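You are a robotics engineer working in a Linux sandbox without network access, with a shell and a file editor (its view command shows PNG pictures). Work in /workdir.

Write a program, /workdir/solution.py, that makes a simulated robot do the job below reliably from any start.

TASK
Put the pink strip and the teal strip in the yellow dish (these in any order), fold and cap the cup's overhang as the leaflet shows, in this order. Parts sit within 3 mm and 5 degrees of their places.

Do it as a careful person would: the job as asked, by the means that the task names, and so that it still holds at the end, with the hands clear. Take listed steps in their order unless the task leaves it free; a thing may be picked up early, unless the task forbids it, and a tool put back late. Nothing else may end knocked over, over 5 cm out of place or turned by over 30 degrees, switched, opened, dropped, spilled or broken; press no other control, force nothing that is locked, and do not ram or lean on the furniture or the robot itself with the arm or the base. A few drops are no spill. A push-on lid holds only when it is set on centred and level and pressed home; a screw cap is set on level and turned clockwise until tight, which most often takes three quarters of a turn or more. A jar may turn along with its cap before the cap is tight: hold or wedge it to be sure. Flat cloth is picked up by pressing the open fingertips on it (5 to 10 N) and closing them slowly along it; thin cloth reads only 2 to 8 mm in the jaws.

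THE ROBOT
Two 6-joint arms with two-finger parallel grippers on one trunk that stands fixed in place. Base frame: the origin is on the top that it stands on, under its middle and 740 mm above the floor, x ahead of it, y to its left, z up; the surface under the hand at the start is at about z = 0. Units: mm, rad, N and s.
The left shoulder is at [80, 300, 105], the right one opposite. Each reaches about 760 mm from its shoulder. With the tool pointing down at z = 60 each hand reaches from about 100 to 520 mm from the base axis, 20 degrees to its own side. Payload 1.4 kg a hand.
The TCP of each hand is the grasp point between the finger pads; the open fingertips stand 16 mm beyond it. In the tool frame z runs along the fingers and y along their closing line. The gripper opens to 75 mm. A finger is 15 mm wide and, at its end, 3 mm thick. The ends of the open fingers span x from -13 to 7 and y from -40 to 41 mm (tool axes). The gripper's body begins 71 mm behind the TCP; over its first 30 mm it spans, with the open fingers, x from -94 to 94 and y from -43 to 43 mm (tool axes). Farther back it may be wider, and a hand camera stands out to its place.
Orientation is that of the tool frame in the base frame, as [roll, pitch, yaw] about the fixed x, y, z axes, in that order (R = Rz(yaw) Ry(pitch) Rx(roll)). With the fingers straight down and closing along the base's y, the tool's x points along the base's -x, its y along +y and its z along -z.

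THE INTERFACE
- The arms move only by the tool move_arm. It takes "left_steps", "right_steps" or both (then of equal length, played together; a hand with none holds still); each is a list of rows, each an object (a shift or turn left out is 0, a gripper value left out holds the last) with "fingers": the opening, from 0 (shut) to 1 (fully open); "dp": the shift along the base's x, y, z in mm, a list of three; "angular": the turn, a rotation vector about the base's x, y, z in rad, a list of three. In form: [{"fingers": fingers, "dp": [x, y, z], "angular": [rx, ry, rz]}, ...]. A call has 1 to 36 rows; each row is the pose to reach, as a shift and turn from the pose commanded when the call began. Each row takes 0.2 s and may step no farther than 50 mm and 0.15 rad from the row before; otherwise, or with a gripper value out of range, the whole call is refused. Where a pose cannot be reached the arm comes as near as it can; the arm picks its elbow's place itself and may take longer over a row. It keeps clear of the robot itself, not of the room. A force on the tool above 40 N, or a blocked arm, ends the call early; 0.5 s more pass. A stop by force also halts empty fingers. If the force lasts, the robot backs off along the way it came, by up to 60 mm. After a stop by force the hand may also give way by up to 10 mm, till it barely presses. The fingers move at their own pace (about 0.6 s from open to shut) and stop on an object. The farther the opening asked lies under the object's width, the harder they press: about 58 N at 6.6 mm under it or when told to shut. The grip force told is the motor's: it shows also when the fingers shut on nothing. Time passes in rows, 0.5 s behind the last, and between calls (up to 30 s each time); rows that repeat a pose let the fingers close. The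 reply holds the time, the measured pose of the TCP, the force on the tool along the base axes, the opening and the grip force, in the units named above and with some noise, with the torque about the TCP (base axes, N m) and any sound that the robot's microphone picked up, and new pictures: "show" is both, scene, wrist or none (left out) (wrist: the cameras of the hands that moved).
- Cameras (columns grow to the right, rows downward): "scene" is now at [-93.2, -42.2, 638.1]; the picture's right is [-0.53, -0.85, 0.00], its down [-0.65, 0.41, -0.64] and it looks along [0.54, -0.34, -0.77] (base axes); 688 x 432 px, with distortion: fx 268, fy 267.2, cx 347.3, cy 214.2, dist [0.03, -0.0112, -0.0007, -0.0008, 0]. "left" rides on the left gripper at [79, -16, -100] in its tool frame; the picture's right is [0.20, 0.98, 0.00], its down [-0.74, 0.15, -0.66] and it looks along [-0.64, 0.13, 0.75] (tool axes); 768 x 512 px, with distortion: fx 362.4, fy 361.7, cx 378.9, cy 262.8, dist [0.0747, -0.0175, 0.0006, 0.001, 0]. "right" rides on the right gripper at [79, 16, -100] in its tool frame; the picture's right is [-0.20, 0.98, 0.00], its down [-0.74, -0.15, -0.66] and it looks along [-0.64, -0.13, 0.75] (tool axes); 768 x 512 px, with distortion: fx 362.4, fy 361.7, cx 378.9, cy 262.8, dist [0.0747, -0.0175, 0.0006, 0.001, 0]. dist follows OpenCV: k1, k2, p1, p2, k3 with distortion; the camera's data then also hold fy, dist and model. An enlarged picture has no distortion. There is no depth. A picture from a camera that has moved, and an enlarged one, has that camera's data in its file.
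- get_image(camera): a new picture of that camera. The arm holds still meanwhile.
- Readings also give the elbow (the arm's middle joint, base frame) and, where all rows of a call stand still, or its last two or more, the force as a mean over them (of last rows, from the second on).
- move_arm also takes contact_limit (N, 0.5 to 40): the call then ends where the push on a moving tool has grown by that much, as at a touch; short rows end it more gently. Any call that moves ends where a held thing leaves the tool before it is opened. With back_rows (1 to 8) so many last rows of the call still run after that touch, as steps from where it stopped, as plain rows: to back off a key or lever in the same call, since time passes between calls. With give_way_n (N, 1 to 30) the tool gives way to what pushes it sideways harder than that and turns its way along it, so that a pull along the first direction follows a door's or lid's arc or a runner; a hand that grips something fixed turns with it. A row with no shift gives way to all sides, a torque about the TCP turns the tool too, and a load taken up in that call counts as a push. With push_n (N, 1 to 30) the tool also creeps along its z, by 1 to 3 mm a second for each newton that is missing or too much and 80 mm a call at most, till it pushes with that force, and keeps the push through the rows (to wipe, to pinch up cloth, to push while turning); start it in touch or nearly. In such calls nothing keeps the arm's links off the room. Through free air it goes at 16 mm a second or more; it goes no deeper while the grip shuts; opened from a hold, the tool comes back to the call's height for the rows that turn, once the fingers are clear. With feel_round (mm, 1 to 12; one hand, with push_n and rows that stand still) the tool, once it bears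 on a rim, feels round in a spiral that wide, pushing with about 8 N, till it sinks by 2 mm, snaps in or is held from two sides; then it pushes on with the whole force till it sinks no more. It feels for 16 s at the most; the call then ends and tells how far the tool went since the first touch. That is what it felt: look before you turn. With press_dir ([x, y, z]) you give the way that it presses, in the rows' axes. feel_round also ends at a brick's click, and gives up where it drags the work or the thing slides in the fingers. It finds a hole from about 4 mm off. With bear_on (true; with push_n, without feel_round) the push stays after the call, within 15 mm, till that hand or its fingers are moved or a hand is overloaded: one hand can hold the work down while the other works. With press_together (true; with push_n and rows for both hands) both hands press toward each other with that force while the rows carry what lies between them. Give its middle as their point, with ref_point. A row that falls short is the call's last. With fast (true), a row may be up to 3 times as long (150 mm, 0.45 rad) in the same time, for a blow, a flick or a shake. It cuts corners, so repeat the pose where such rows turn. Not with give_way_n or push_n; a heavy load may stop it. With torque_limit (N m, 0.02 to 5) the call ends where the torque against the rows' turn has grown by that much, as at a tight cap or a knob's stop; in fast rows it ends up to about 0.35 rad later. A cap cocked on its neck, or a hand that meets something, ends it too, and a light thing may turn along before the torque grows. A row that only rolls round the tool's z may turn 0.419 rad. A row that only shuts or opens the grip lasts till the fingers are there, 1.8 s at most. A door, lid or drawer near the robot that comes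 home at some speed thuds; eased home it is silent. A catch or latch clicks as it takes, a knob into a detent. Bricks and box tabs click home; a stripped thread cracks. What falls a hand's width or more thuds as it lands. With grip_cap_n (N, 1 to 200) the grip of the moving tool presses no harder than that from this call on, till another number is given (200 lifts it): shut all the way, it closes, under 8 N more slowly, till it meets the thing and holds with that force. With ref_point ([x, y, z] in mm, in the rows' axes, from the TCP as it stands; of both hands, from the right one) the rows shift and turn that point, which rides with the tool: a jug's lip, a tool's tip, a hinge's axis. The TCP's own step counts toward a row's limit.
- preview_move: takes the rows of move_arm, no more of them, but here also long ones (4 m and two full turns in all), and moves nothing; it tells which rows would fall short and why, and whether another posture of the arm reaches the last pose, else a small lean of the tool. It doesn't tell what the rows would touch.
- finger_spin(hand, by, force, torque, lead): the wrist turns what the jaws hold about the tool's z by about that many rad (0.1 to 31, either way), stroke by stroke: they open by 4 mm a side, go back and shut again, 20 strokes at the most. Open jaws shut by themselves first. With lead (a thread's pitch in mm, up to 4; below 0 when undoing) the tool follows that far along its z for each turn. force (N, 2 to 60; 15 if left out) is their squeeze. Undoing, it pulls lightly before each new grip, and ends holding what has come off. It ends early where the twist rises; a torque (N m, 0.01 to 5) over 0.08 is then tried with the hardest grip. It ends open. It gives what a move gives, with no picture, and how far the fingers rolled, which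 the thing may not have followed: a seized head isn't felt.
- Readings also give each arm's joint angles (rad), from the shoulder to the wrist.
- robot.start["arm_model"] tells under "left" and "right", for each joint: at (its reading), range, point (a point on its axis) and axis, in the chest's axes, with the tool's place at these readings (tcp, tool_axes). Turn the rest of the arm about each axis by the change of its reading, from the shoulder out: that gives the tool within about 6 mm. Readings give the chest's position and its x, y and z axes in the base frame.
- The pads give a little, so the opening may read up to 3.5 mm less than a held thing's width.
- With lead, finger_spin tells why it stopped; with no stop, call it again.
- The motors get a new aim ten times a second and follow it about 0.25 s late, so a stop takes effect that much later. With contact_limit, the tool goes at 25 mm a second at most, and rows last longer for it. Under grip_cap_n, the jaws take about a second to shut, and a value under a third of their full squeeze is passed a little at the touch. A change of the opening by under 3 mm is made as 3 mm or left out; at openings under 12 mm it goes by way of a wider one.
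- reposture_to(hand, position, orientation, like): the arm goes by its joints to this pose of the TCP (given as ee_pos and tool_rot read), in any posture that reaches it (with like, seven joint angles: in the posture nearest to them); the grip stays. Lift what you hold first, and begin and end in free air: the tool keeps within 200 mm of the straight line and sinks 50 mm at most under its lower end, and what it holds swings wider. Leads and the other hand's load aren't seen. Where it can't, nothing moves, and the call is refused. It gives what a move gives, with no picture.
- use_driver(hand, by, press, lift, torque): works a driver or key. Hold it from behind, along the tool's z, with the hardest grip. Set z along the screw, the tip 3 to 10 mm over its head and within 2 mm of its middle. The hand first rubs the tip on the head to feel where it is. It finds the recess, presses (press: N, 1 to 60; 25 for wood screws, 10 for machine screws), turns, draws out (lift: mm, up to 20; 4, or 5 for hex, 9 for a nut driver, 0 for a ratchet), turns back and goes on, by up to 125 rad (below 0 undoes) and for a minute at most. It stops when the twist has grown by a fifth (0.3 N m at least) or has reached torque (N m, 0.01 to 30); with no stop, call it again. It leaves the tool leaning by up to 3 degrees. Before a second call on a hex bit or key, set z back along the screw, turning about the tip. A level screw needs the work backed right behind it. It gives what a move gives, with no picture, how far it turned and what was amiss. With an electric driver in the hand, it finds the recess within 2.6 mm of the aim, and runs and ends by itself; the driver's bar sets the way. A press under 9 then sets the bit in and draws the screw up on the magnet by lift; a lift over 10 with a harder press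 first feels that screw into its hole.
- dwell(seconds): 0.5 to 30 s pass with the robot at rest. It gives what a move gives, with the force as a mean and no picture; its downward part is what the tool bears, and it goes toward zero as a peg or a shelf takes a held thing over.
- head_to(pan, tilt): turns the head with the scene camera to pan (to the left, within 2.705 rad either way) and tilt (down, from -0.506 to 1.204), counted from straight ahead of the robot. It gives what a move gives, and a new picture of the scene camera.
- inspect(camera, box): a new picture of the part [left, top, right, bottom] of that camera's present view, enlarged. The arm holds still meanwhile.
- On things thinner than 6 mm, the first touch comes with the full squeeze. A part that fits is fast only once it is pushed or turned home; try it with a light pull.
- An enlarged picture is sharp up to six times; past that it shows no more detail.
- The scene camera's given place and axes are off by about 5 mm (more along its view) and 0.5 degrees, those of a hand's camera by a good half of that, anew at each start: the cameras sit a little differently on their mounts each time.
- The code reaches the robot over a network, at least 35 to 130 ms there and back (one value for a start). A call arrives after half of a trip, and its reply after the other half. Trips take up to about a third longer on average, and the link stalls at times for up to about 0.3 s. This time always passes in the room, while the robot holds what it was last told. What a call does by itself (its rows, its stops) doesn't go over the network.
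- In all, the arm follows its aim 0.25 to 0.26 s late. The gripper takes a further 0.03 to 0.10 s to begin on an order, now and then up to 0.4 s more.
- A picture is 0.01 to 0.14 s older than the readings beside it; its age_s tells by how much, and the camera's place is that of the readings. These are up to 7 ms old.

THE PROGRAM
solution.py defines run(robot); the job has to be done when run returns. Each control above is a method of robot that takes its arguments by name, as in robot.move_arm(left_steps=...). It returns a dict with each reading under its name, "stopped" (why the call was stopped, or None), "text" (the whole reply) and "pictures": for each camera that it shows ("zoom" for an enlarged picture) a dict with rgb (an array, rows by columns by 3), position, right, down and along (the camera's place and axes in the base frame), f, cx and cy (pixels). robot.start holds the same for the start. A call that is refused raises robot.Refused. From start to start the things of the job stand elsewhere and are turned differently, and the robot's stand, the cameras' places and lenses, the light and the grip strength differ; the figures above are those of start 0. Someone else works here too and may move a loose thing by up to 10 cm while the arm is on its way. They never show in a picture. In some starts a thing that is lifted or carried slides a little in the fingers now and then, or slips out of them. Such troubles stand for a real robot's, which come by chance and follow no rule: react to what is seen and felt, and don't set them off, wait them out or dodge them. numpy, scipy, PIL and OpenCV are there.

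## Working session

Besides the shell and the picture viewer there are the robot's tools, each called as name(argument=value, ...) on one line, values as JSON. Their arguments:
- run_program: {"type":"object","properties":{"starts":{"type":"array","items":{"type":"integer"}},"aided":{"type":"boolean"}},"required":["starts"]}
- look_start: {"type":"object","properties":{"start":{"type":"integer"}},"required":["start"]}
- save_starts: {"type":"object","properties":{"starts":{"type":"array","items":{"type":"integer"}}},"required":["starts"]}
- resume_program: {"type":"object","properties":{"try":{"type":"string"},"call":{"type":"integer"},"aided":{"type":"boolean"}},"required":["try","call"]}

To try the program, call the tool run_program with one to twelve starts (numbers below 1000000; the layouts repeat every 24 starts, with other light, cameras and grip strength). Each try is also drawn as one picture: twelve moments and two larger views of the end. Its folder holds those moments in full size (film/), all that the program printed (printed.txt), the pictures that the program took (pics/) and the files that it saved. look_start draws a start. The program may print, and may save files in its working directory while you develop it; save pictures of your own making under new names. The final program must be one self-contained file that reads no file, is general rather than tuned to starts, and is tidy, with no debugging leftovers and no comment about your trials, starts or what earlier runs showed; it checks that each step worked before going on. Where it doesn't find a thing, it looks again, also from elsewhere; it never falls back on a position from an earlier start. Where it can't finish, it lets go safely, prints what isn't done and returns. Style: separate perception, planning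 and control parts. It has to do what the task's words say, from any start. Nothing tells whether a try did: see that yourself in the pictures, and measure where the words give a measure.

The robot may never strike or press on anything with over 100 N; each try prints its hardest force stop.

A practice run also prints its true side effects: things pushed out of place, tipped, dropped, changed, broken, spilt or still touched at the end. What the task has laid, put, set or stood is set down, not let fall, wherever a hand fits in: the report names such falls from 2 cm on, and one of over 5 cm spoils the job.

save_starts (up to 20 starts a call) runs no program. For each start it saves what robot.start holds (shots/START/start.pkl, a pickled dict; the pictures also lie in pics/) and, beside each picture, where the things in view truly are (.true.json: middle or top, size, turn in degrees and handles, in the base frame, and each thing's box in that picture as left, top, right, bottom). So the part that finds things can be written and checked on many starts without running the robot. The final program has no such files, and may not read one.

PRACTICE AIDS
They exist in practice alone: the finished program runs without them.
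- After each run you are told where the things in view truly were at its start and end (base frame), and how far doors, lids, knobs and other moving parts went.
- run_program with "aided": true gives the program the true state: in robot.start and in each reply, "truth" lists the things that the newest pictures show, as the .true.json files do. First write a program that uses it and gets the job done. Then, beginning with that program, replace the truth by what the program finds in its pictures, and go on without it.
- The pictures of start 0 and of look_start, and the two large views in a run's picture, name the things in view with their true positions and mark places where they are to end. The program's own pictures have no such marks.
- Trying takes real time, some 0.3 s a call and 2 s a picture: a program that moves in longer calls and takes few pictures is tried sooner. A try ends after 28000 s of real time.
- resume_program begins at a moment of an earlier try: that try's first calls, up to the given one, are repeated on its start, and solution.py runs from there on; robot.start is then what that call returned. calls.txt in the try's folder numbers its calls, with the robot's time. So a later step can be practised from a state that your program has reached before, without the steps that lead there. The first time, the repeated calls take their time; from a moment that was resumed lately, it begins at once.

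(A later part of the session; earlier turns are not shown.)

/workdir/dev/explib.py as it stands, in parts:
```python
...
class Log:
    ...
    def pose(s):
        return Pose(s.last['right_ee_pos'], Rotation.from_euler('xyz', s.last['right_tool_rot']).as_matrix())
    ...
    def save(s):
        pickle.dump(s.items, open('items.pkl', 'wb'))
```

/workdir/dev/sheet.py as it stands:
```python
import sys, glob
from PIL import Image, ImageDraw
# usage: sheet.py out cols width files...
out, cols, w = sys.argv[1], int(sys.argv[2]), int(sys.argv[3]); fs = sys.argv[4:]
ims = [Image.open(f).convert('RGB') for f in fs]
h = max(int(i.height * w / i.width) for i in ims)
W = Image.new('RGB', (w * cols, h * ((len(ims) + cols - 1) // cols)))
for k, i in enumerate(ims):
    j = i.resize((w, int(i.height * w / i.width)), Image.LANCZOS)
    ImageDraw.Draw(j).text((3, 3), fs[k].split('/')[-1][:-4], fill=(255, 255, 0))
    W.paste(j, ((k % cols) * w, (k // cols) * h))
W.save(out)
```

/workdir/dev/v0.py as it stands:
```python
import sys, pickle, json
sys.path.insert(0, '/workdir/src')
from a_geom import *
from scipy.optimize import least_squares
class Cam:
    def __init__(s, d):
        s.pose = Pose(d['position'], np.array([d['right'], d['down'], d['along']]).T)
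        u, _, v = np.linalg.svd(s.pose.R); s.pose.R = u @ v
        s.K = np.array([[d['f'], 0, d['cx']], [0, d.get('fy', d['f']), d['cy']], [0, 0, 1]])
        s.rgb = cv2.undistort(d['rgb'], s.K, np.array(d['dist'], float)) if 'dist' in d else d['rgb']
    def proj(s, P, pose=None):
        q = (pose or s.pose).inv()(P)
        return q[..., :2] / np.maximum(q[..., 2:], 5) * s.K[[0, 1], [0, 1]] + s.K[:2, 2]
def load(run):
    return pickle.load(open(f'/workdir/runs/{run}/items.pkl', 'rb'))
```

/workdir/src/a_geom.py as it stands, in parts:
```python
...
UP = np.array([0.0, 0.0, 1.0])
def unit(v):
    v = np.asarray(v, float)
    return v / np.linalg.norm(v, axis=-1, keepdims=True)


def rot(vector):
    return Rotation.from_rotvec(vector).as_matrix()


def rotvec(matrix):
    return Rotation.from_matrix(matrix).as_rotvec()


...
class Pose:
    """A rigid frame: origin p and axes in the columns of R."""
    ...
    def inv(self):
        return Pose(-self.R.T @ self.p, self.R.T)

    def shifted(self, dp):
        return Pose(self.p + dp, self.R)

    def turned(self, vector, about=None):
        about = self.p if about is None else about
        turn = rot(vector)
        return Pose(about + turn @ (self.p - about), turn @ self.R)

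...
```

run_program(starts=[12,7], aided=true)

```text
start 12: the program ran to its end; ended at 44 s after 26 calls; force stops 0; side effects: none; picture: runs/006_start12/film.png
truly, at the start (base frame, mm): pink strip middle [266.0, -208.0, 84.0], turned -20.0 degrees; dish top [675.0, -120.0, 12.0], turned 12.0 degrees; teal strip middle [281.0, -179.0, 82.0], turned 174.0 degrees; purple cup peg middle [475.0, -161.0, 91.0], turned -93.0 degrees; slim cup middle [267.0, -195.0, 50.0], turned -103.0 degrees; gold foot cap middle [755.0, -275.0, 14.0], turned 90.0 degrees; fifth vinyl tab middle [350.0, -224.0, 73.0], turned to -4.0 degrees (shut 90.0, open 0.0); sixth vinyl tab middle [347.0, -237.0, 60.0], turned to -4.0 degrees (shut 90.0, open 0.0); fourth vinyl tab middle [354.0, -205.0, 73.0], turned to -4.0 degrees (shut 90.0, open 0.0); seventh vinyl tab middle [347.0, -237.0, 41.0], turned to -4.0 degrees (shut 90.0, open 0.0); third vinyl tab middle [357.0, -192.0, 60.0], turned to -4.0 degrees (shut 90.0, open 0.0); eighth vinyl tab middle [350.0, -224.0, 27.0], turned to -4.0 degrees (shut 90.0, open 0.0); second vinyl tab middle [357.0, -192.0, 41.0], turned to -4.0 degrees (shut 90.0, open 0.0); first vinyl tab middle [354.0, -205.0, 27.0], turned to -4.0 degrees (shut 90.0, open 0.0); wooden cup rest middle [272.0, -196.0, 23.0], turned -13.0 degrees; leaflet middle [585.0, 144.0, 133.0], turned -15.0 degrees
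truly, at the end (base frame, mm): pink strip middle [266.0, -208.0, 84.0], turned -20.0 degrees; dish top [675.0, -120.0, 12.0], turned 12.0 degrees; teal strip middle [281.0, -179.0, 82.0], turned 174.0 degrees; purple cup peg middle [475.0, -161.0, 91.0], turned -93.0 degrees; slim cup middle [267.0, -195.0, 50.0], turned -103.0 degrees; gold foot cap middle [755.0, -275.0, 14.0], turned 90.0 degrees; yellow dish middle [675.0, -120.0, 23.0], turned 12.0 degrees; small pine board middle [684.0, -165.0, 4.0], turned 12.0 degrees; leaflet middle [585.0, 144.0, 133.0], turned -15.0 degrees; third vinyl tab middle [357.0, -192.0, 60.0], turned to -4.0 degrees (shut 90.0, open 0.0); fifth vinyl tab middle [350.0, -224.0, 73.0], turned to -4.0 degrees (shut 90.0, open 0.0); second vinyl tab middle [357.0, -192.0, 41.0], turned to -4.0 degrees (shut 90.0, open 0.0); sixth vinyl tab middle [347.0, -237.0, 60.0], turned to -4.0 degrees (shut 90.0, open 0.0); first vinyl tab middle [354.0, -205.0, 27.0], turned to -4.0 degrees (shut 90.0, open 0.0); seventh vinyl tab middle [347.0, -237.0, 41.0], turned to -4.0 degrees (shut 90.0, open 0.0)
truly, parts that move: fifth vinyl tab turns from 90 (shut) to 0 (open) degrees: -4 at the start, -4 to -4 on the way, -4 at the end; sixth vinyl tab turns from 90 (shut) to 0 (open) degrees: -4 at the start, -4 to -4 on the way, -4 at the end; fourth vinyl tab turns from 90 (shut) to 0 (open) degrees: -4 at the start, -4 to -4 on the way, -4 at the end; seventh vinyl tab turns from 90 (shut) to 0 (open) degrees: -4 at the start, -4 to -4 on the way, -4 at the end; third vinyl tab turns from 90 (shut) to 0 (open) degrees: -4 at the start, -4 to -4 on the way, -4 at the end; eighth vinyl tab turns from 90 (shut) to 0 (open) degrees: -4 at the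 start, -4 to -4 on the way, -4 at the end; second vinyl tab turns from 90 (shut) to 0 (open) degrees: -4 at the start, -4 to -4 on the way, -4 at the end; first vinyl tab turns from 90 (shut) to 0 (open) degrees: -4 at the start, -4 to -4 on the way, -4 at the end

start 7: the program ran to its end; ended at 43 s after 26 calls; force stops 0; side effects: none; picture: runs/006_start7/film.png
truly, at the start (base frame, mm): pink strip middle [275.0, -193.0, 84.0], turned -8.0 degrees; dish top [742.0, -141.0, 12.0], turned 178.0 degrees; teal strip middle [283.0, -162.0, 82.0], turned -174.0 degrees; purple cup peg middle [508.0, -77.0, 91.0], turned -4.0 degrees; slim cup middle [273.0, -180.0, 50.0], turned -91.0 degrees; gold foot cap middle [654.0, -266.0, 14.0], turned -45.0 degrees; sixth vinyl tab middle [360.0, -205.0, 60.0], turned to -4.0 degrees (shut 90.0, open 0.0); fifth vinyl tab middle [360.0, -191.0, 73.0], turned to -4.0 degrees (shut 90.0, open 0.0); seventh vinyl tab middle [360.0, -205.0, 41.0], turned to -4.0 degrees (shut 90.0, open 0.0); fourth vinyl tab middle [361.0, -172.0, 73.0], turned to -4.0 degrees (shut 90.0, open 0.0); eighth vinyl tab middle [360.0, -191.0, 27.0], turned to -4.0 degrees (shut 90.0, open 0.0); third vinyl tab middle [361.0, -158.0, 60.0], turned to -4.0 degrees (shut 90.0, open 0.0); first vinyl tab middle [361.0, -172.0, 27.0], turned to -4.0 degrees (shut 90.0, open 0.0); second vinyl tab middle [361.0, -158.0, 41.0], turned to -4.0 degrees (shut 90.0, open 0.0); leaflet middle [433.0, 140.0, 133.0], turned 11.0 degrees; wooden cup rest middle [278.0, -180.0, 23.0], turned -1.0 degrees
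truly, at the end (base frame, mm): dish top [742.0, -141.0, 12.0], turned 178.0 degrees; purple cup peg middle [508.0, -77.0, 91.0], turned -4.0 degrees; slim cup middle [273.0, -180.0, 50.0], turned -91.0 degrees; gold foot cap middle [654.0, -266.0, 14.0], turned -45.0 degrees; leaflet middle [433.0, 140.0, 133.0], turned 11.0 degrees; yellow dish middle [742.0, -141.0, 23.0], turned 178.0 degrees; small pine board middle [768.0, -196.0, 4.0], turned -9.0 degrees
truly, parts that move: sixth vinyl tab turns from 90 (shut) to 0 (open) degrees: -4 at the start, -4 to -4 on the way, -4 at the end; fifth vinyl tab turns from 90 (shut) to 0 (open) degrees: -4 at the start, -4 to -4 on the way, -4 at the end; seventh vinyl tab turns from 90 (shut) to 0 (open) degrees: -4 at the start, -4 to -4 on the way, -4 at the end; fourth vinyl tab turns from 90 (shut) to 0 (open) degrees: -4 at the start, -4 to -4 on the way, -4 at the end; eighth vinyl tab turns from 90 (shut) to 0 (open) degrees: -4 at the start, -4 to -4 on the way, -4 at the end; third vinyl tab turns from 90 (shut) to 0 (open) degrees: -4 at the start, -4 to -4 on the way, -4 at the end; first vinyl tab turns from 90 (shut) to 0 (open) degrees: -4 at the start, -4 to -4 on the way, -4 at the end; second vinyl tab turns from 90 (shut) to 0 (open) degrees: -4 at the start, -4 to -4 on the way, -4 at the end
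```

```bash
cd /workdir; grep -h reach runs/006_*/log.txt | cut -c1-260; python3 dev/sheet.py view/a.png 5 300 $(ls runs/006_start12/pics/*right.png | tail -n +2); python3 dev/sheet.py view/b.png 2 688 $(ls runs/006_start12/pics/*zoom.png | head -3) $(ls runs/006_start7/pics/*zoom.png | sed -n 2p)
```

```text
9 go t 8.9 p [ 235.  -233.8  151.9] err [ 5.  -3.8  1.9] [ 0.7 -1.7 -0.6] F [0.1, 0.7, 2.4] w 75.1 0.0  right hand out of reach, approached as far as the arm can: row 5 (row 5: joint 4 at its end (1 is at the shoulder); short by 5.0 mm and 0.035 rad)
9 go t 8.6 p [ 235.  -232.4  152.6] err [ 5.  -2.4  2.6] [ 0.8 -1.9 -0.7] F [2.8, 1.5, 1.9] w 74.9 0.2  right hand out of reach, approached as far as the arm can: row 5 (row 5: joint 4 at its end (1 is at the shoulder); short by 6.0 mm and 0.035 rad)
```

View /workdir/view/a.png

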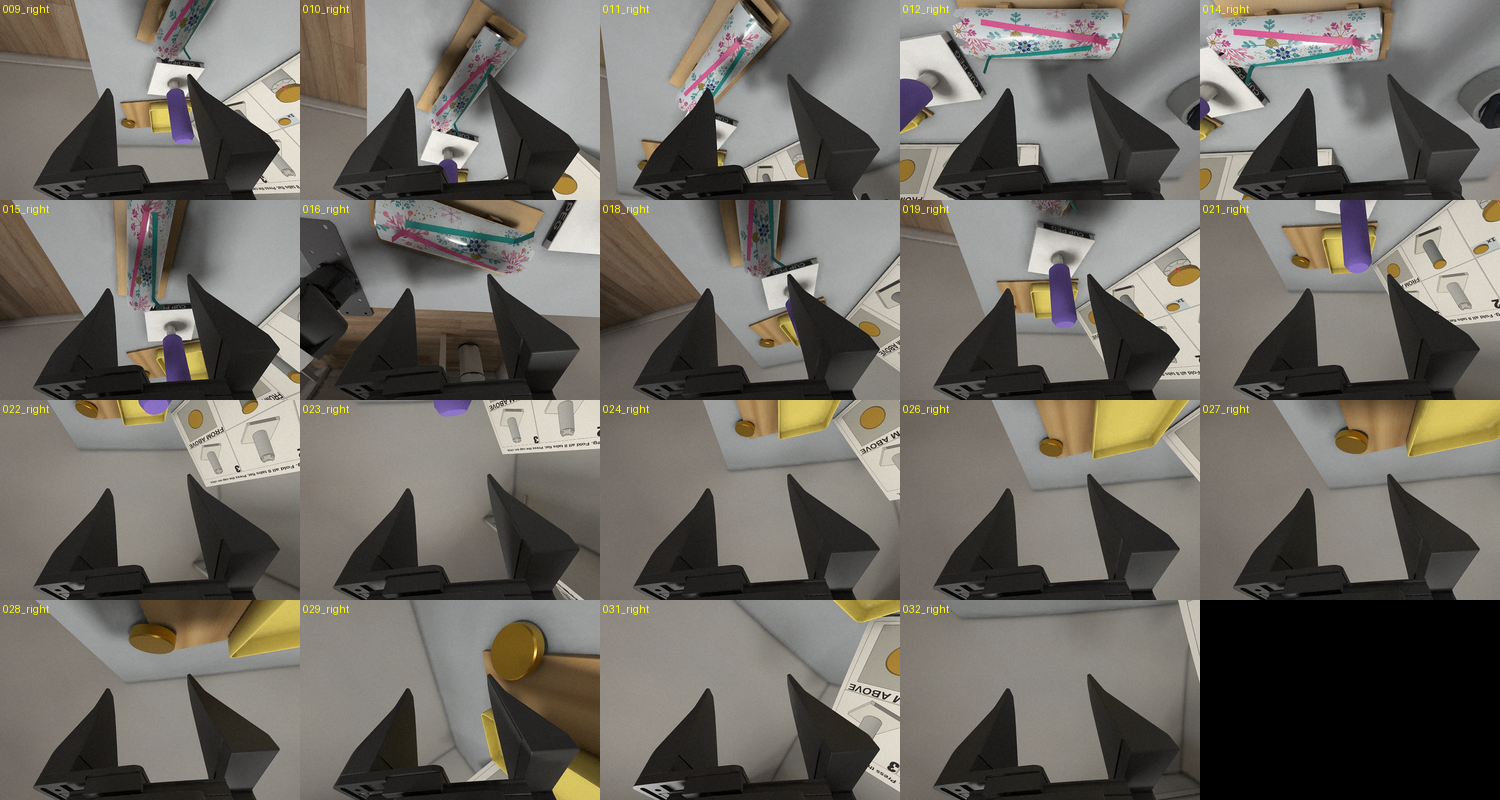

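View /workdir/view/b.png

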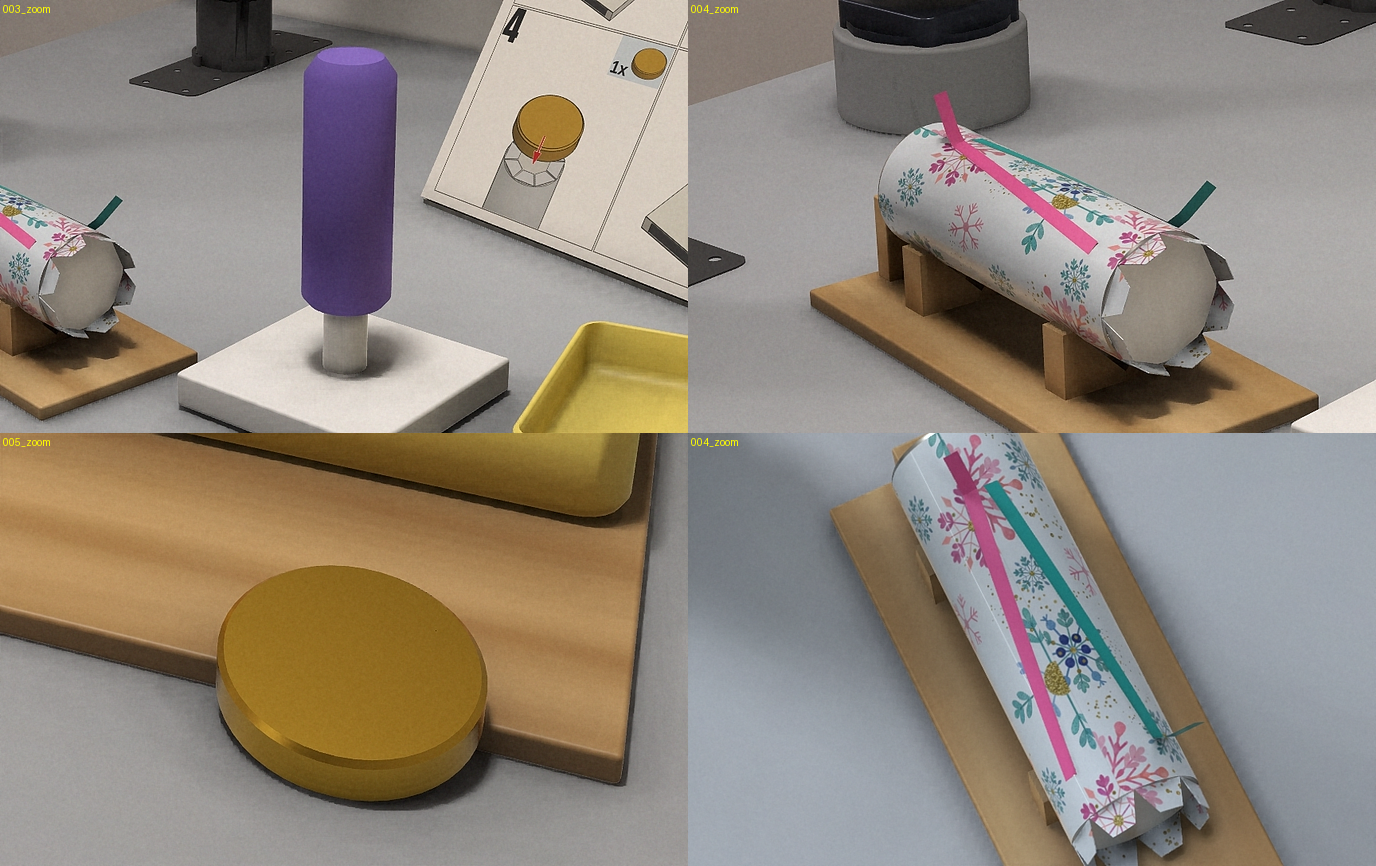

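```bash
cd /workdir; cat > /tmp/t.py <<'EOF'
import sys; sys.path.insert(0,'/workdir/dev')
from v0 import *
from PIL import Image
it=load('006_start12')
zs=[Cam(i[2]['pictures']['zoom']) for i in it if i[0]=='zoom']
def ray(c,u): 
    d=c.pose.R@np.array([(u[0]-c.K[0,2])/c.K[0,0],(u[1]-c.K[1,2])/c.K[1,1],1]); return d/np.linalg.norm(d)
def onz(c,u,z):
    d=ray(c,u); return c.pose.p+d*(z-c.pose.p[2])/d[2]
def onplane(c,u,p,n):
    d=ray(c,u); return c.pose.p+d*((p-c.pose.p)@n)/(d@n)
c=zs[0]; peg=np.array([475,-161,0.]); n=unit(c.pose.p*[1,1,0]-peg); s=np.cross(UP,n)
for nm,u in dict(topc=(351,56),topL=(318,56),topR=(384,56),shL=(304,76),shR=(398,76),loL=(301,291),loR=(392,291),stemL=(323,368),stemR=(367,368),bL=(309,302)).items():
    q=onplane(c,u,peg,n)-peg; print(nm,round(q@s,1),round(q[2],1))
for u in [(179,376),(179,407),(508,360),(508,390)]:
    print(onz(c,u,0).round(1), onz(c,u,18).round(1))
c=zs[1]; rest=Pose([272,-196,0],rot(UP*np.radians(-13)))
for nm,u,z in [('c1 bot',(123,305),0),('c1 top',(123,291),8),('c2',(631,399),8),('v1 bl',(218,303),8),('v1 br',(235,315),8),('v2 bl',(357,387),8),('v2 br',(377,399),8),('stop l',(191,273),8),('stop r',(201,280),8)]:
    print(nm,rest.inv()(onz(c,u,z)).round(1))
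for nm,u,y in [('v1 top',(216,246),-28),('v2 top',(355,324),-28),('stop top',(187,198),-20)]:
    print(nm,rest.inv()(onplane(c,u,rest([0,y,0]),rest.R[:,1])).round(1))
# triangulate strip points between start 12 and start 7 zooms
it7=load('006_start7'); c7=[Cam(i[2]['pictures']['zoom']) for i in it7 if i[0]=='zoom'][1]; rest7=Pose([278,-180,0],rot(UP*np.radians(-1)))
def tri(u,u7):
    A=np.zeros((3,3));b=np.zeros(3)
    for cc,uu,rr in ((c,u,rest),(c7,u7,rest7)):
        d=rr.R.T@ray(cc,uu); o=rr.inv()(cc.pose.p); M=np.eye(3)-np.outer(d,d); A+=M;b+=M@o
    return (np.linalg.solve(A,b)-[-5,0,50]).round(1)
print('pink tip',tri((253,94),(265,21)),'root',tri((269,145),(280,58)),'end',tri((402,249),(380,345)))
print('teal tip',tri((522,184),(511,292)),'root',tri((484,222),(471,303)),'end',tri((290,139),(306,52)))
ims=[]
for s in (0,1,5,7,13,21):
    d=pickle.load(open(f'/workdir/shots/{s}/start.pkl','rb')); c=Cam(d['pictures']['right'])
    ims.append(np.vstack([cv2.resize(c.rgb[200:270,245:315],None,fx=3,fy=3,interpolation=cv2.INTER_CUBIC),cv2.resize(c.rgb[165:235,445:515],None,fx=3,fy=3,interpolation=cv2.INTER_CUBIC)]))
Image.fromarray(np.hstack(ims)).save('/workdir/view/a.png')
EOF
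python3 /tmp/t.py
```

```text
topc 1.0 172.9
topL -14.5 172.6
topR 16.5 173.2
shL -21.0 162.6
shR 23.4 163.5
loL -21.3 51.8
loR 23.4 53.0
stemL -9.8 10.2
stemR 12.1 10.9
bL -17.3 46.0
[ 401.6 -200.2    0. ] [ 424.4 -228.6   18. ]
[ 422.7 -226.8    0. ] [ 444.6 -254.1   18. ]
[526.7 -84.1  -0. ] [ 544.1 -117.6   18. ]
[ 543.3 -114.4    0. ] [ 559.9 -146.5   18. ]
c1 bot [-90.9 -56.5   0. ]
c1 top [-87. -58.   8.]
c2 [127.7  37.2   8. ]
v1 bl [-50.8 -34.5   8. ]
v1 br [-35.7 -35.4   8. ]
v2 bl [ 52.7 -35.1   8. ]
v2 br [ 66.2 -35.1   8. ]
stop l [-85.7 -27.    8. ]
stop r [-76.3 -27.6   8. ]
v1 top [-61.1 -28.   28.1]
v2 top [ 42.  -28.   28.3]
stop top [-97.8 -20.   36.4]
pink tip [-72.4   2.5  32.9] root [-66.2   4.6  11.7] end [ 55.7 -11.8   7.4]
teal tip [64.3 39.2 23.5] root [56.2 26.4  8.6] end [-63.8  14.1  12.7]
```

View /workdir/view/a.png

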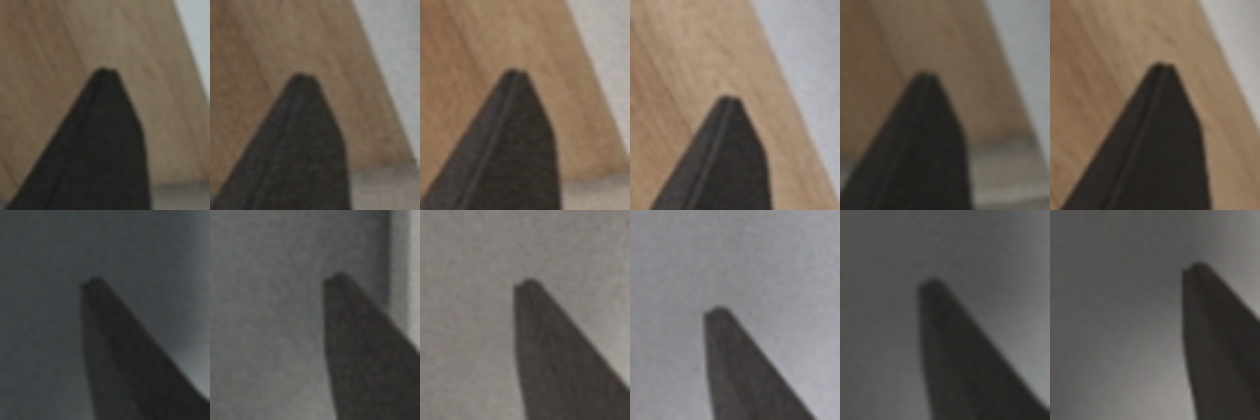

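```bash
cd /workdir; cat > dev/p0.py <<'EOF'
import sys; sys.path.insert(0,'/workdir/dev')
from v0 import *
from scipy.ndimage import map_coordinates
D=np.radians
def ring(r,z,n=40):
    a=np.arange(n)*2*np.pi/n; return np.c_[r*np.cos(a),r*np.sin(a),np.full(n,z)]
def box(x0,x1,y0,y1,z0,z1): return np.array([[x,y,z] for x in (x0,x1) for y in (y0,y1) for z in (z0,z1)],float)
def rrect(a,b,r,z):
    t=np.linspace(0,np.pi/2,6); out=[]
    for k,(sx,sy) in enumerate([(1,1),(-1,1),(-1,-1),(1,-1)]):
        out.append(np.c_[sx*(a-r)+r*np.cos(t+k*np.pi/2),sy*(b-r)+r*np.sin(t+k*np.pi/2),np.full(6,z)])
    return np.vstack(out)
def hull_sd(uv,pts):
    h=cv2.convexHull(uv.astype(np.float32),returnPoints=False)[:,0]
    a=uv[h]; e=np.roll(a,-1,0)-a; L2=(e*e).sum(1)+1e-9
    dx=pts[:,0,None]-a[:,0]; dy=pts[:,1,None]-a[:,1]
    t=np.clip((dx*e[:,0]+dy*e[:,1])/L2,0,1)
    d=np.sqrt(((dx-t*e[:,0])**2+(dy-t*e[:,1])**2).min(1))
    inside=(dx*e[:,1]-dy*e[:,0]<=0).all(1)
    return np.where(inside,-d,d)
def classes(rgb):
    hsv=cv2.cvtColor(cv2.GaussianBlur(rgb,(0,0),0.7).astype(np.float32)/255,cv2.COLOR_RGB2HSV); h,s,v=hsv[...,0],hsv[...,1],hsv[...,2]
    return dict(peg=(h>245)&(h<290)&(s>.3)&(v>.12), dish=(h>45)&(h<65)&(s>.42)&(v>.25), wood=(h>20)&(h<42)&(s>.33)&(s<.74)&(v>.15),
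        cap=(h>30)&(h<48)&(s>.76)&(v>.12), pink=(h>315)&(h<348)&(s>.42)&(v>.2), teal=(h>160)&(h<190)&(s>.55)&(v>.12))
def outline(c,mask,valid,step=3):
    cs,_=cv2.findContours(mask.astype(np.uint8),cv2.RETR_LIST,cv2.CHAIN_APPROX_NONE)
    cs=[k[::step,0] for k in cs if len(k)>40]
    if not cs: return np.zeros((0,2))
    p=np.vstack(cs); p=p[valid[p[:,1],p[:,0]]]
    g=cv2.GaussianBlur(mask.astype(np.float32),(0,0),1.5)
    n=-np.c_[cv2.Sobel(g,-1,1,0)[p[:,1],p[:,0]],cv2.Sobel(g,-1,0,1)[p[:,1],p[:,0]]]; n/=np.linalg.norm(n,axis=1,keepdims=True)+1e-9
    t=np.arange(-2.5,3.51,.25); q=p[:,None]+t[:,None]*n[:,None]
    col=np.stack([map_coordinates(c.rgb[...,k].astype(np.float32),[q[...,1],q[...,0]],order=1,mode='nearest') for k in range(3)],-1)
    d=col[:,-2:].mean(1)-col[:,:2].mean(1); f=((col-col[:,:2].mean(1,keepdims=True))*d[:,None]).sum(2)/((d*d).sum(1)[:,None]+1e-6)
    off=t[-1]+.125-np.clip(f,0,1).sum(1)*.25
    return p+off[:,None]*n
def strip(x0,a0,x1,a1,w,mid,tip,R=27.2):
    # cup frame: x along, origin on axis; a from vertical toward +y
    t=np.linspace(0,1,7); x=x0+(x1-x0)*t; a=a0+(a1-a0)*t
    c=np.c_[x,R*np.sin(a),R*np.cos(a)]; nr=np.c_[0*a,np.sin(a),np.cos(a)]
    tg=unit(np.gradient(c,axis=0)); sd=unit(np.cross(nr,tg))
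    c=np.vstack([c[0]-tg[0]*tip[0]+nr[0]*tip[1],c[0]-tg[0]*mid[0]+nr[0]*mid[1],c]); sd=np.vstack([sd[:1],sd[:1],sd])
    return [np.array([c[i]-sd[i]*w/2,c[i]+sd[i]*w/2,c[i+1]+sd[i+1]*w/2,c[i+1]-sd[i+1]*w/2]) for i in range(len(c)-1)]
S0=dict(pegR=22.2,pegz0=54,pegz1=60,pegr0=18.5,pegz2=171,pegr2=15.5,dr=12,db=4,da=100,dw=70,resth=8,rl=110,rw=50,capR=30,
  px0=-63,pa0=0.0,px1=56,pa1=-.65,w=7,pm0=4,pm1=6,pt0=8,pt1=22,tx0=56,ta0=.8,tx1=-63,ta1=.3,tm0=4,tm1=6,tt0=8,tt1=22)
def shapes(S):
    off=np.array([-5,0,50])
    return dict(peg=[np.vstack([ring(S['pegr0'],S['pegz0']),ring(S['pegR'],S['pegz1']),ring(S['pegR'],S['pegz2']),ring(S['pegr2'],181)])],
      dish=[np.vstack([rrect(S['da'],S['dw'],S['dr'],38),rrect(S['da']-S['db'],S['dw']-S['db'],S['dr'],8)])],
      wood=[box(-S['rl'],S['rl'],-S['rw'],S['rw'],0,S['resth'])],
      cap=[np.vstack([ring(S['capR'],8),ring(S['capR'],18.5),ring(S['capR']-1.5,20)])],
      pink=[q+off for q in strip(S['px0'],S['pa0'],S['px1'],S['pa1'],S['w'],(S['pm0'],S['pm1']),(S['pt0'],S['pt1']))],
      teal=[q+off for q in strip(S['tx0'],S['ta0'],S['tx1'],S['ta1'],S['w'],(S['tm0'],S['tm1']),(S['tt0'],S['tt1']))])
FING=np.array([[95,455],[130,385],[262,212],[296,205],[312,260],[318,388],[372,388],[385,425],[520,420],[460,260],[458,172],[490,168],[560,250],[695,345],[705,385],[650,470],[650,512],[150,512]])
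def validmask(c,wrist):
    v=np.zeros(c.rgb.shape[:2],np.uint8); v[5:-5,5:-5]=1
    v[cv2.dilate((c.rgb.sum(2)==0).astype(np.uint8),np.ones((9,9),np.uint8))>0]=0
    if wrist: cv2.fillPoly(v,[FING],0)
    return v>0
def objposes(truth):
    T={t['name']:t for t in truth}; f=lambda n,k='centre':Pose([*T[n][k][:2],0],rot(UP*D(T[n]['yaw'])))
    r=f('wooden cup rest')
    return dict(peg=f('purple cup peg'),dish=f('dish','top'),wood=r,pink=r,teal=r,cap=f('gold foot cap'))
def moved(pose,x,about): 
    return pose.turned(x[3:6],about).shifted(x[:3])
def resid(c,pose,sh,O,pts):
    out=[]
    for k,p in pts.items():
        if len(p)==0: continue
        out.append(np.min([hull_sd(c.proj(O[k](part),pose),p) for part in sh[k]],0))
    return np.concatenate(out) if out else np.zeros(0)
def near(c,pose,sh,O,pts,lim):
    o={}
    for k,p in pts.items():
        if len(p)==0 or min((pose.inv()(O[k](part))[:,2]).min() for part in sh[k])<20: continue
        o[k]=p[np.abs(resid(c,pose,sh,O,{k:p}))<lim]
    return o
def fitcam(c,sh,O,pts,about,x=None,sig=(8,D(4))):
    x=np.zeros(6) if x is None else x; sc=c.K[0,0]/362
    for lim,fs in ((45,12),(25,5),(10,2),(4,.7)):
        P=near(c,moved(c.pose,x,about),sh,O,pts,lim*max(1,sc*.4))
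        def f(x):
            r=resid(c,moved(c.pose,x,about),sh,O,P); s=fs*max(1,sc*.4)
            return np.r_[np.sign(r)*np.sqrt(np.log1p((r/s)**2))*.5,x[:3]/sig[0],x[3:]/sig[1]]
        res=least_squares(f,x,x_scale=[1,1,1,.005,.005,.005],diff_step=None,max_nfev=15); x=res.x
    cov=np.linalg.inv(res.jac.T@res.jac)
    return x,P,np.sqrt(np.diag(cov))
def draw(c,pose,sh,O,P=None):
    im=c.rgb.copy()
    for k in sh:
        for part in sh[k]:
            if pose.inv()(O[k](part))[:,2].min()<20: continue
            cv2.polylines(im,[(cv2.convexHull(c.proj(O[k](part),pose).astype(np.float32))*16).astype(np.int32)],True,(255,0,0),1,cv2.LINE_AA,4)
    for p in (P or {}).values():
        for q in p: cv2.circle(im,(int(q[0]*16),int(q[1]*16)),12,(0,255,0),-1,cv2.LINE_AA,4)
    return im
EOF
cat > dev/bundle0.py <<'EOF'
from p0 import *
from PIL import Image
np.set_printoptions(suppress=True,precision=1,linewidth=200)
V=[]
for run in ('006_start12','006_start7'):
    it=load(run); O=objposes(it[0][2]['truth'])
    for k,(tag,cmd,r) in enumerate(it):
        for nm,d in r.get('pictures',{}).items():
            if nm not in('right','zoom'): continue
            c=Cam(d); v=validmask(c,nm=='right'); pts={k:outline(c,m,v) for k,m in classes(c.rgb).items()}
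            V.append(dict(run=run,k=k,nm=nm,c=c,O=O,pts=pts,r=r,about=np.array(r['right_ee_pos']) if nm=='right' else c.pose.p,x=None))
S=dict(S0); keys=list(S)
for rep in range(4):
    sh=shapes(S)
    for v in V: v['x'],v['P'],v['sd']=fitcam(v['c'],sh,v['O'],v['pts'],v['about'],v['x'],(8,D(4)) if v['nm']=='right' else (6,D(.6)))
    # Schur step on the shape
    for _ in range(3):
        s0=np.array([S[k] for k in keys],float); eps=np.array([.002 if k in('pa0','pa1','ta0','ta1') else .05 for k in keys])
        shs=[shapes(dict(zip(keys,s0+eps[i]*np.eye(len(keys))[i]))) for i in range(len(keys))]; sh=shapes(S)
        H=np.diag(1/(eps*100)**2); g=np.zeros(len(keys)); keep=[]
        for v in V:
            c=v['c']; pose=moved(c.pose,v['x'],v['about']); r=resid(c,pose,sh,v['O'],v['P'])
            if len(r)<30: continue
            w=.5/np.sqrt(1+(r/.8)**2)
            Js=np.array([(resid(c,pose,q,v['O'],v['P'])-r)/e for q,e in zip(shs,eps)]).T*w[:,None]
            e6=np.array([.02]*3+[1e-4]*3); Jc=np.array([(resid(c,moved(c.pose,v['x']+e6*np.eye(6)[i],v['about']),sh,v['O'],v['P'])-r)/e6[i] for i in range(6)]).T*w[:,None]
            pr=np.array([1/64]*3+[1/D(4)**2]*3); A=np.linalg.inv(Jc.T@Jc+np.diag(pr)); B=Js.T@Jc; gc=Jc.T@(r*w)+pr*v['x']
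            H+=Js.T@Js-B@A@B.T; g+=Js.T@(r*w)-B@A@gc; keep.append((v,A,B,gc))
        ds=-np.linalg.solve(H,g); S=dict(zip(keys,s0+ds))
        for v,A,B,gc in keep: v['x']=v['x']-A@(gc+B.T@ds)
print({k:round(float(x),2) for k,x in S.items()})
sh=shapes(S)
for v in V:
    if v['nm']=='right' and v['sd'][3:].max()<D(1.2): print(v['run'][4:],v['k'],np.round(np.degrees(v['r']['right_joint angles']))[[0,1,3,4,5,6]].astype(int),'dp',v['x'][:3],'dr',np.degrees(v['x'][3:]),'sd',v['sd'][:3].max().round(1),np.degrees(v['sd'][3:].max()).round(1))
pickle.dump((S,[{k:v[k] for k in('run','k','nm','x','sd','about')} for v in V]),open('/tmp/b0.pkl','wb'))
for i,v in enumerate(V): Image.fromarray(draw(v['c'],moved(v['c'].pose,v['x'],v['about']),sh,v['O'])).save(f'/tmp/f{i:02d}.png')
EOF
cd dev; time python3 bundle0.py; cd ..; python3 dev/sheet.py view/a.png 2 700 /tmp/f02.png /tmp/f06.png /tmp/f08.png /tmp/f13.png
```

```text
{'pegR': 22.14, 'pegz0': 55.7, 'pegz1': 59.71, 'pegr0': 19.1, 'pegz2': 172.35, 'pegr2': 16.43, 'dr': 12.09, 'db': 6.8, 'da': 100.11, 'dw': 70.68, 'resth': 8.05, 'rl': 109.46, 'rw': 49.44, 'capR': 29.53, 'px0': -57.94, 'pa0': -0.12, 'px1': 64.26, 'pa1': -0.72, 'w': 5.9, 'pm0': 3.33, 'pm1': 10.92, 'pt0': 8.33, 'pt1': 18.71, 'tx0': 61.74, 'ta0': 0.73, 'tx1': -58.3, 'ta1': 0.15, 'tm0': 3.76, 'tm1': 3.15, 'tt0': 7.41, 'tt1': 20.68}
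start12 0 [ 0 25 73 82 90  1] dp [ 1.6 -0.4  1.7] dr [0.1 0.  4.4] sd 0.7 0.2
start12 8 [ 9 -8 94 79 89 -6] dp [-0.1  1.6  0.7] dr [-1.2 -0.6  4.2] sd 0.5 0.1
start12 9 [ 22  -2 102  88  90  -3] dp [ 3.1  0.9 -1. ] dr [ 1.  -0.4  4.3] sd 0.5 0.2
start12 10 [ 38  -3 102  81  90   3] dp [ 2.3  1.7 -2.3] dr [ 0.  -0.1  4.5] sd 0.5 0.2
start12 11 [ 39   0 101  79  90 -45] dp [ 0.4  5.2 -6.6] dr [ 1.  -1.9  3.5] sd 0.4 0.3
start12 12 [ 47  -5 108  77  90 -34] dp [-0.8 22.  -0.5] dr [-21.    2.1   4.6] sd 0.6 0.2
start12 13 [23  0 99 81 90 23] dp [ 0.6  0.5 -2.5] dr [-0.2 -0.9  4.6] sd 0.4 0.1
start12 14 [  9 -12 112  80  90  89] dp [-7.6  2.5 -3.2] dr [-1.6 -2.   5.4] sd 0.3 0.1
start12 15 [12 -5 98 77 89 22] dp [ 0.3 -1.1 -1.4] dr [-0.7 -0.6  4.2] sd 0.4 0.1
start12 16 [15  2 86 73 88 -5] dp [ 1.   0.7 -0. ] dr [-1.3 -0.7  3.5] sd 0.6 0.2
start12 17 [16  1 78 66 89 -1] dp [ 1.3 -1.4  0.5] dr [-2.3 -0.8  3.9] sd 0.8 0.2
start12 18 [15 -5 80 55 88 -2] dp [-3.6 -2.6  3. ] dr [-2.9 -1.   3.1] sd 2.1 0.2
start12 20 [ 1 14 59 67 87 -3] dp [-1.9 -0.5  1.6] dr [-2.5 -0.4  3.6] sd 4.8 0.7
start12 21 [ 1 32 50 63 89 -2] dp [-3.1 -0.   2.1] dr [-2.5 -0.1  3.4] sd 3.0 0.4
start12 22 [ 1 47 41 52 89 -1] dp [ -5.8   0.1 -10.1] dr [-2.2 -3.1  2.7] sd 2.0 0.7
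start12 24 [  6  51  61   8  93 -83] dp [-4.4  1.  -4.5] dr [-3.2 -4.1  2.5] sd 0.8 0.4
start12 25 [ 12  43  42  35  92 -39] dp [-0.1 -1.1 -2. ] dr [-3.4 -1.1  2.3] sd 7.3 1.2
start7 8 [10 -8 94 79 89 -5] dp [-6.3  2.   2.5] dr [1.3 1.  0.1] sd 0.8 0.2
start7 9 [ 22  -2 102  88  90  -2] dp [-3.3  2.1  3.7] dr [ 1.   0.7 -0.6] sd 0.8 0.3
start7 10 [ 37  -3 102  81  90   2] dp [-4.7 -0.8  2.2] dr [ 0.1  1.3 -0.3] sd 0.8 0.3
start7 11 [ 40   3  98  79  90 -45] dp [-3.6 -5.5  1.3] dr [ 0.1  1.2 -0.7] sd 0.4 0.1
start7 12 [ 47  -1 105  77  90 -33] dp [-3.9 -5.8  2.1] dr [ 0.1  1.5 -0.4] sd 0.4 0.1
start7 13 [25  3 96 81 90 25] dp [-5.8  2.7  1.7] dr [ 0.4  0.7 -0.2] sd 0.4 0.1
start7 14 [ 12 -10 110  80  90  92] dp [-5.   4.3 -0.2] dr [ 0.4 -3.1  0.9] sd 0.6 0.5
start7 15 [12 -4 98 77 89 22] dp [-4.9  3.   2.1] dr [ 1.1  0.7 -0.5] sd 0.4 0.1
start7 16 [15  2 86 73 88 -5] dp [-6.4 -0.7  0.8] dr [1.3 1.1 0.1] sd 1.7 0.3
start7 17 [16  1 79 65 89 -2] dp [-7.   0.1 -2.5] dr [0.8 1.1 0.6] sd 1.1 0.2
start7 18 [15 -5 80 55 88 -2] dp [-6.   2.5 -4. ] dr [-0.1  1.3  1.3] sd 1.1 0.2
start7 20 [ 1 14 58 68 87 -3] dp [-8.8  2.1  3.2] dr [1.  1.2 0.7] sd 2.0 0.3
start7 21 [ 1 34 48 64 89 -2] dp [-3.1 -2.9 -1.6] dr [2.4 1.7 0.3] sd 1.7 0.4
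start7 22 [ 1 49 38 53 89 -2] dp [ 0.3 -4.2 -8.7] dr [3.5 1.8 0.6] sd 1.7 0.4
start7 23 [ 1 57 38 37 89 -2] dp [ 11.   -2.1 -11.1] dr [ 0.2  0.3 -3.4] sd 1.8 0.3
start7 24 [  6  51  61   8  93 -83] dp [-2.2 -7.1 -9.7] dr [1.1 1.6 0.8] sd 0.7 0.2
start7 25 [ 12  42  43  34  92 -39] dp [-2.8 -2.1 -7.1] dr [0.  1.7 1.3] sd 7.5 1.1
real	1m59.933s
user	1m59.720s
sys	0m0.652s
```

View /workdir/view/a.png

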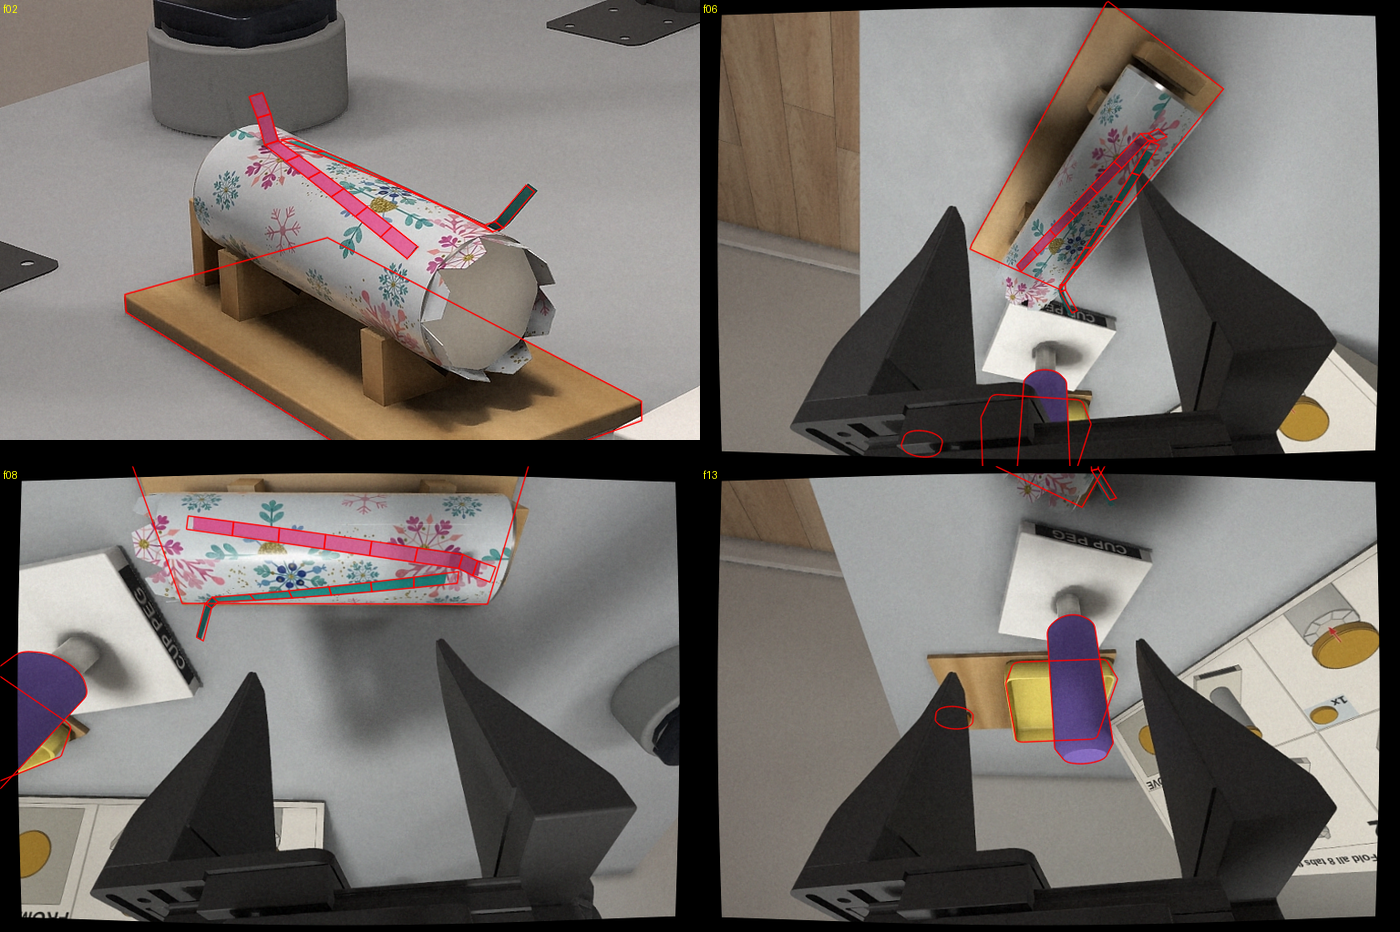

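```bash
cd /workdir
cat > /tmp/t.py <<'EOF'
import sys; sys.path.insert(0,'/workdir/dev')
from v0 import *
np.set_printoptions(suppress=True,precision=3,linewidth=200)
R=[r for run in('006_start12','006_start7','004_start12') for _,_,r in load(run) if 'right_ee_pos' in r]
def fk(q,c):
    R0=rot(UP*q[0]); ry=lambda a:rot([0,a,0])
    p=np.array([c[0],c[1],0])+R0@[c[2],0,c[3]]+R0@ry(q[1])@[0,0,c[4]]+R0@ry(q[1]+q[3])@[c[5],0,c[6]]
    R4=R0@ry(q[1]+q[3]+q[4]); R6=R4@rot([q[5]-np.pi/2,0,0])@rot(UP*q[6])
    return Pose(p+R4@[c[11],0,c[7]]+R6@c[8:11],R6)
def f(c): return np.concatenate([fk(r['right_joint angles'],c).p-r['right_ee_pos'] for r in R])
c0=np.array([60,-300,20,105,264,-60,245,74,44,0,167,0.])
print(np.abs(f(c0)).max()); s=least_squares(lambda c:np.r_[f(c),(c-c0)*.3],c0); print(s.x,np.abs(f(s.x)).max())
print(max(np.degrees(np.linalg.norm(rotvec(fk(r['right_joint angles'],s.x).R.T@Rotation.from_euler('xyz',r['right_tool_rot']).as_matrix()))) for r in R))
for r in R[:26:6]:
    if 'right' in r.get('pictures',{}):
        c=Cam(r['pictures']['right']); t=Pose(r['right_ee_pos'],Rotation.from_euler('xyz',r['right_tool_rot']).as_matrix()); m=t.inv()*c.pose; print(m.p,m.R.T.ravel())
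for s in (1,6,20):
    d=pickle.load(open(f'/workdir/shots/{s}/start.pkl','rb')); print(d['arm_model']['right']['point'][:2],d['chest position'], fk(d['right_joint angles'],c0).p-d['right_ee_pos'])
EOF
python3 /tmp/t.py
```

```text
1.337381587531297
[  60.03  -299.975   19.787  105.069  263.99   -60.014  245.379   73.874   43.97    -0.015  166.348    0.181] 0.7716720691279875
0.19848307278765018
[  78.243   16.486 -100.031] [-0.204  0.979 -0.001 -0.739 -0.154 -0.656 -0.642 -0.133  0.755]
[  78.029   16.479 -100.321] [-0.203  0.979 -0.001 -0.739 -0.154 -0.656 -0.643 -0.133  0.754]
[ 78.065  16.678 -99.836] [-0.203  0.979  0.    -0.739 -0.153 -0.656 -0.643 -0.134  0.755]
[ 78.574  16.649 -99.895] [-0.203  0.979 -0.001 -0.738 -0.154 -0.657 -0.643 -0.132  0.754]
[[60.0, -300.0, -40.9], [80.0, -299.9, 0.0]] [-0.1, -0.1, 105.1] [ 0.144 -0.565 -0.983]
[[60.0, -300.0, -40.9], [80.0, -299.9, 0.0]] [0.1, 0.0, 105.0] [ 0.026 -0.228 -0.61 ]
[[60.0, -300.0, -40.9], [80.0, -299.9, 0.0]] [-0.0, -0.1, 105.0] [ 0.344  0.151 -0.598]
```

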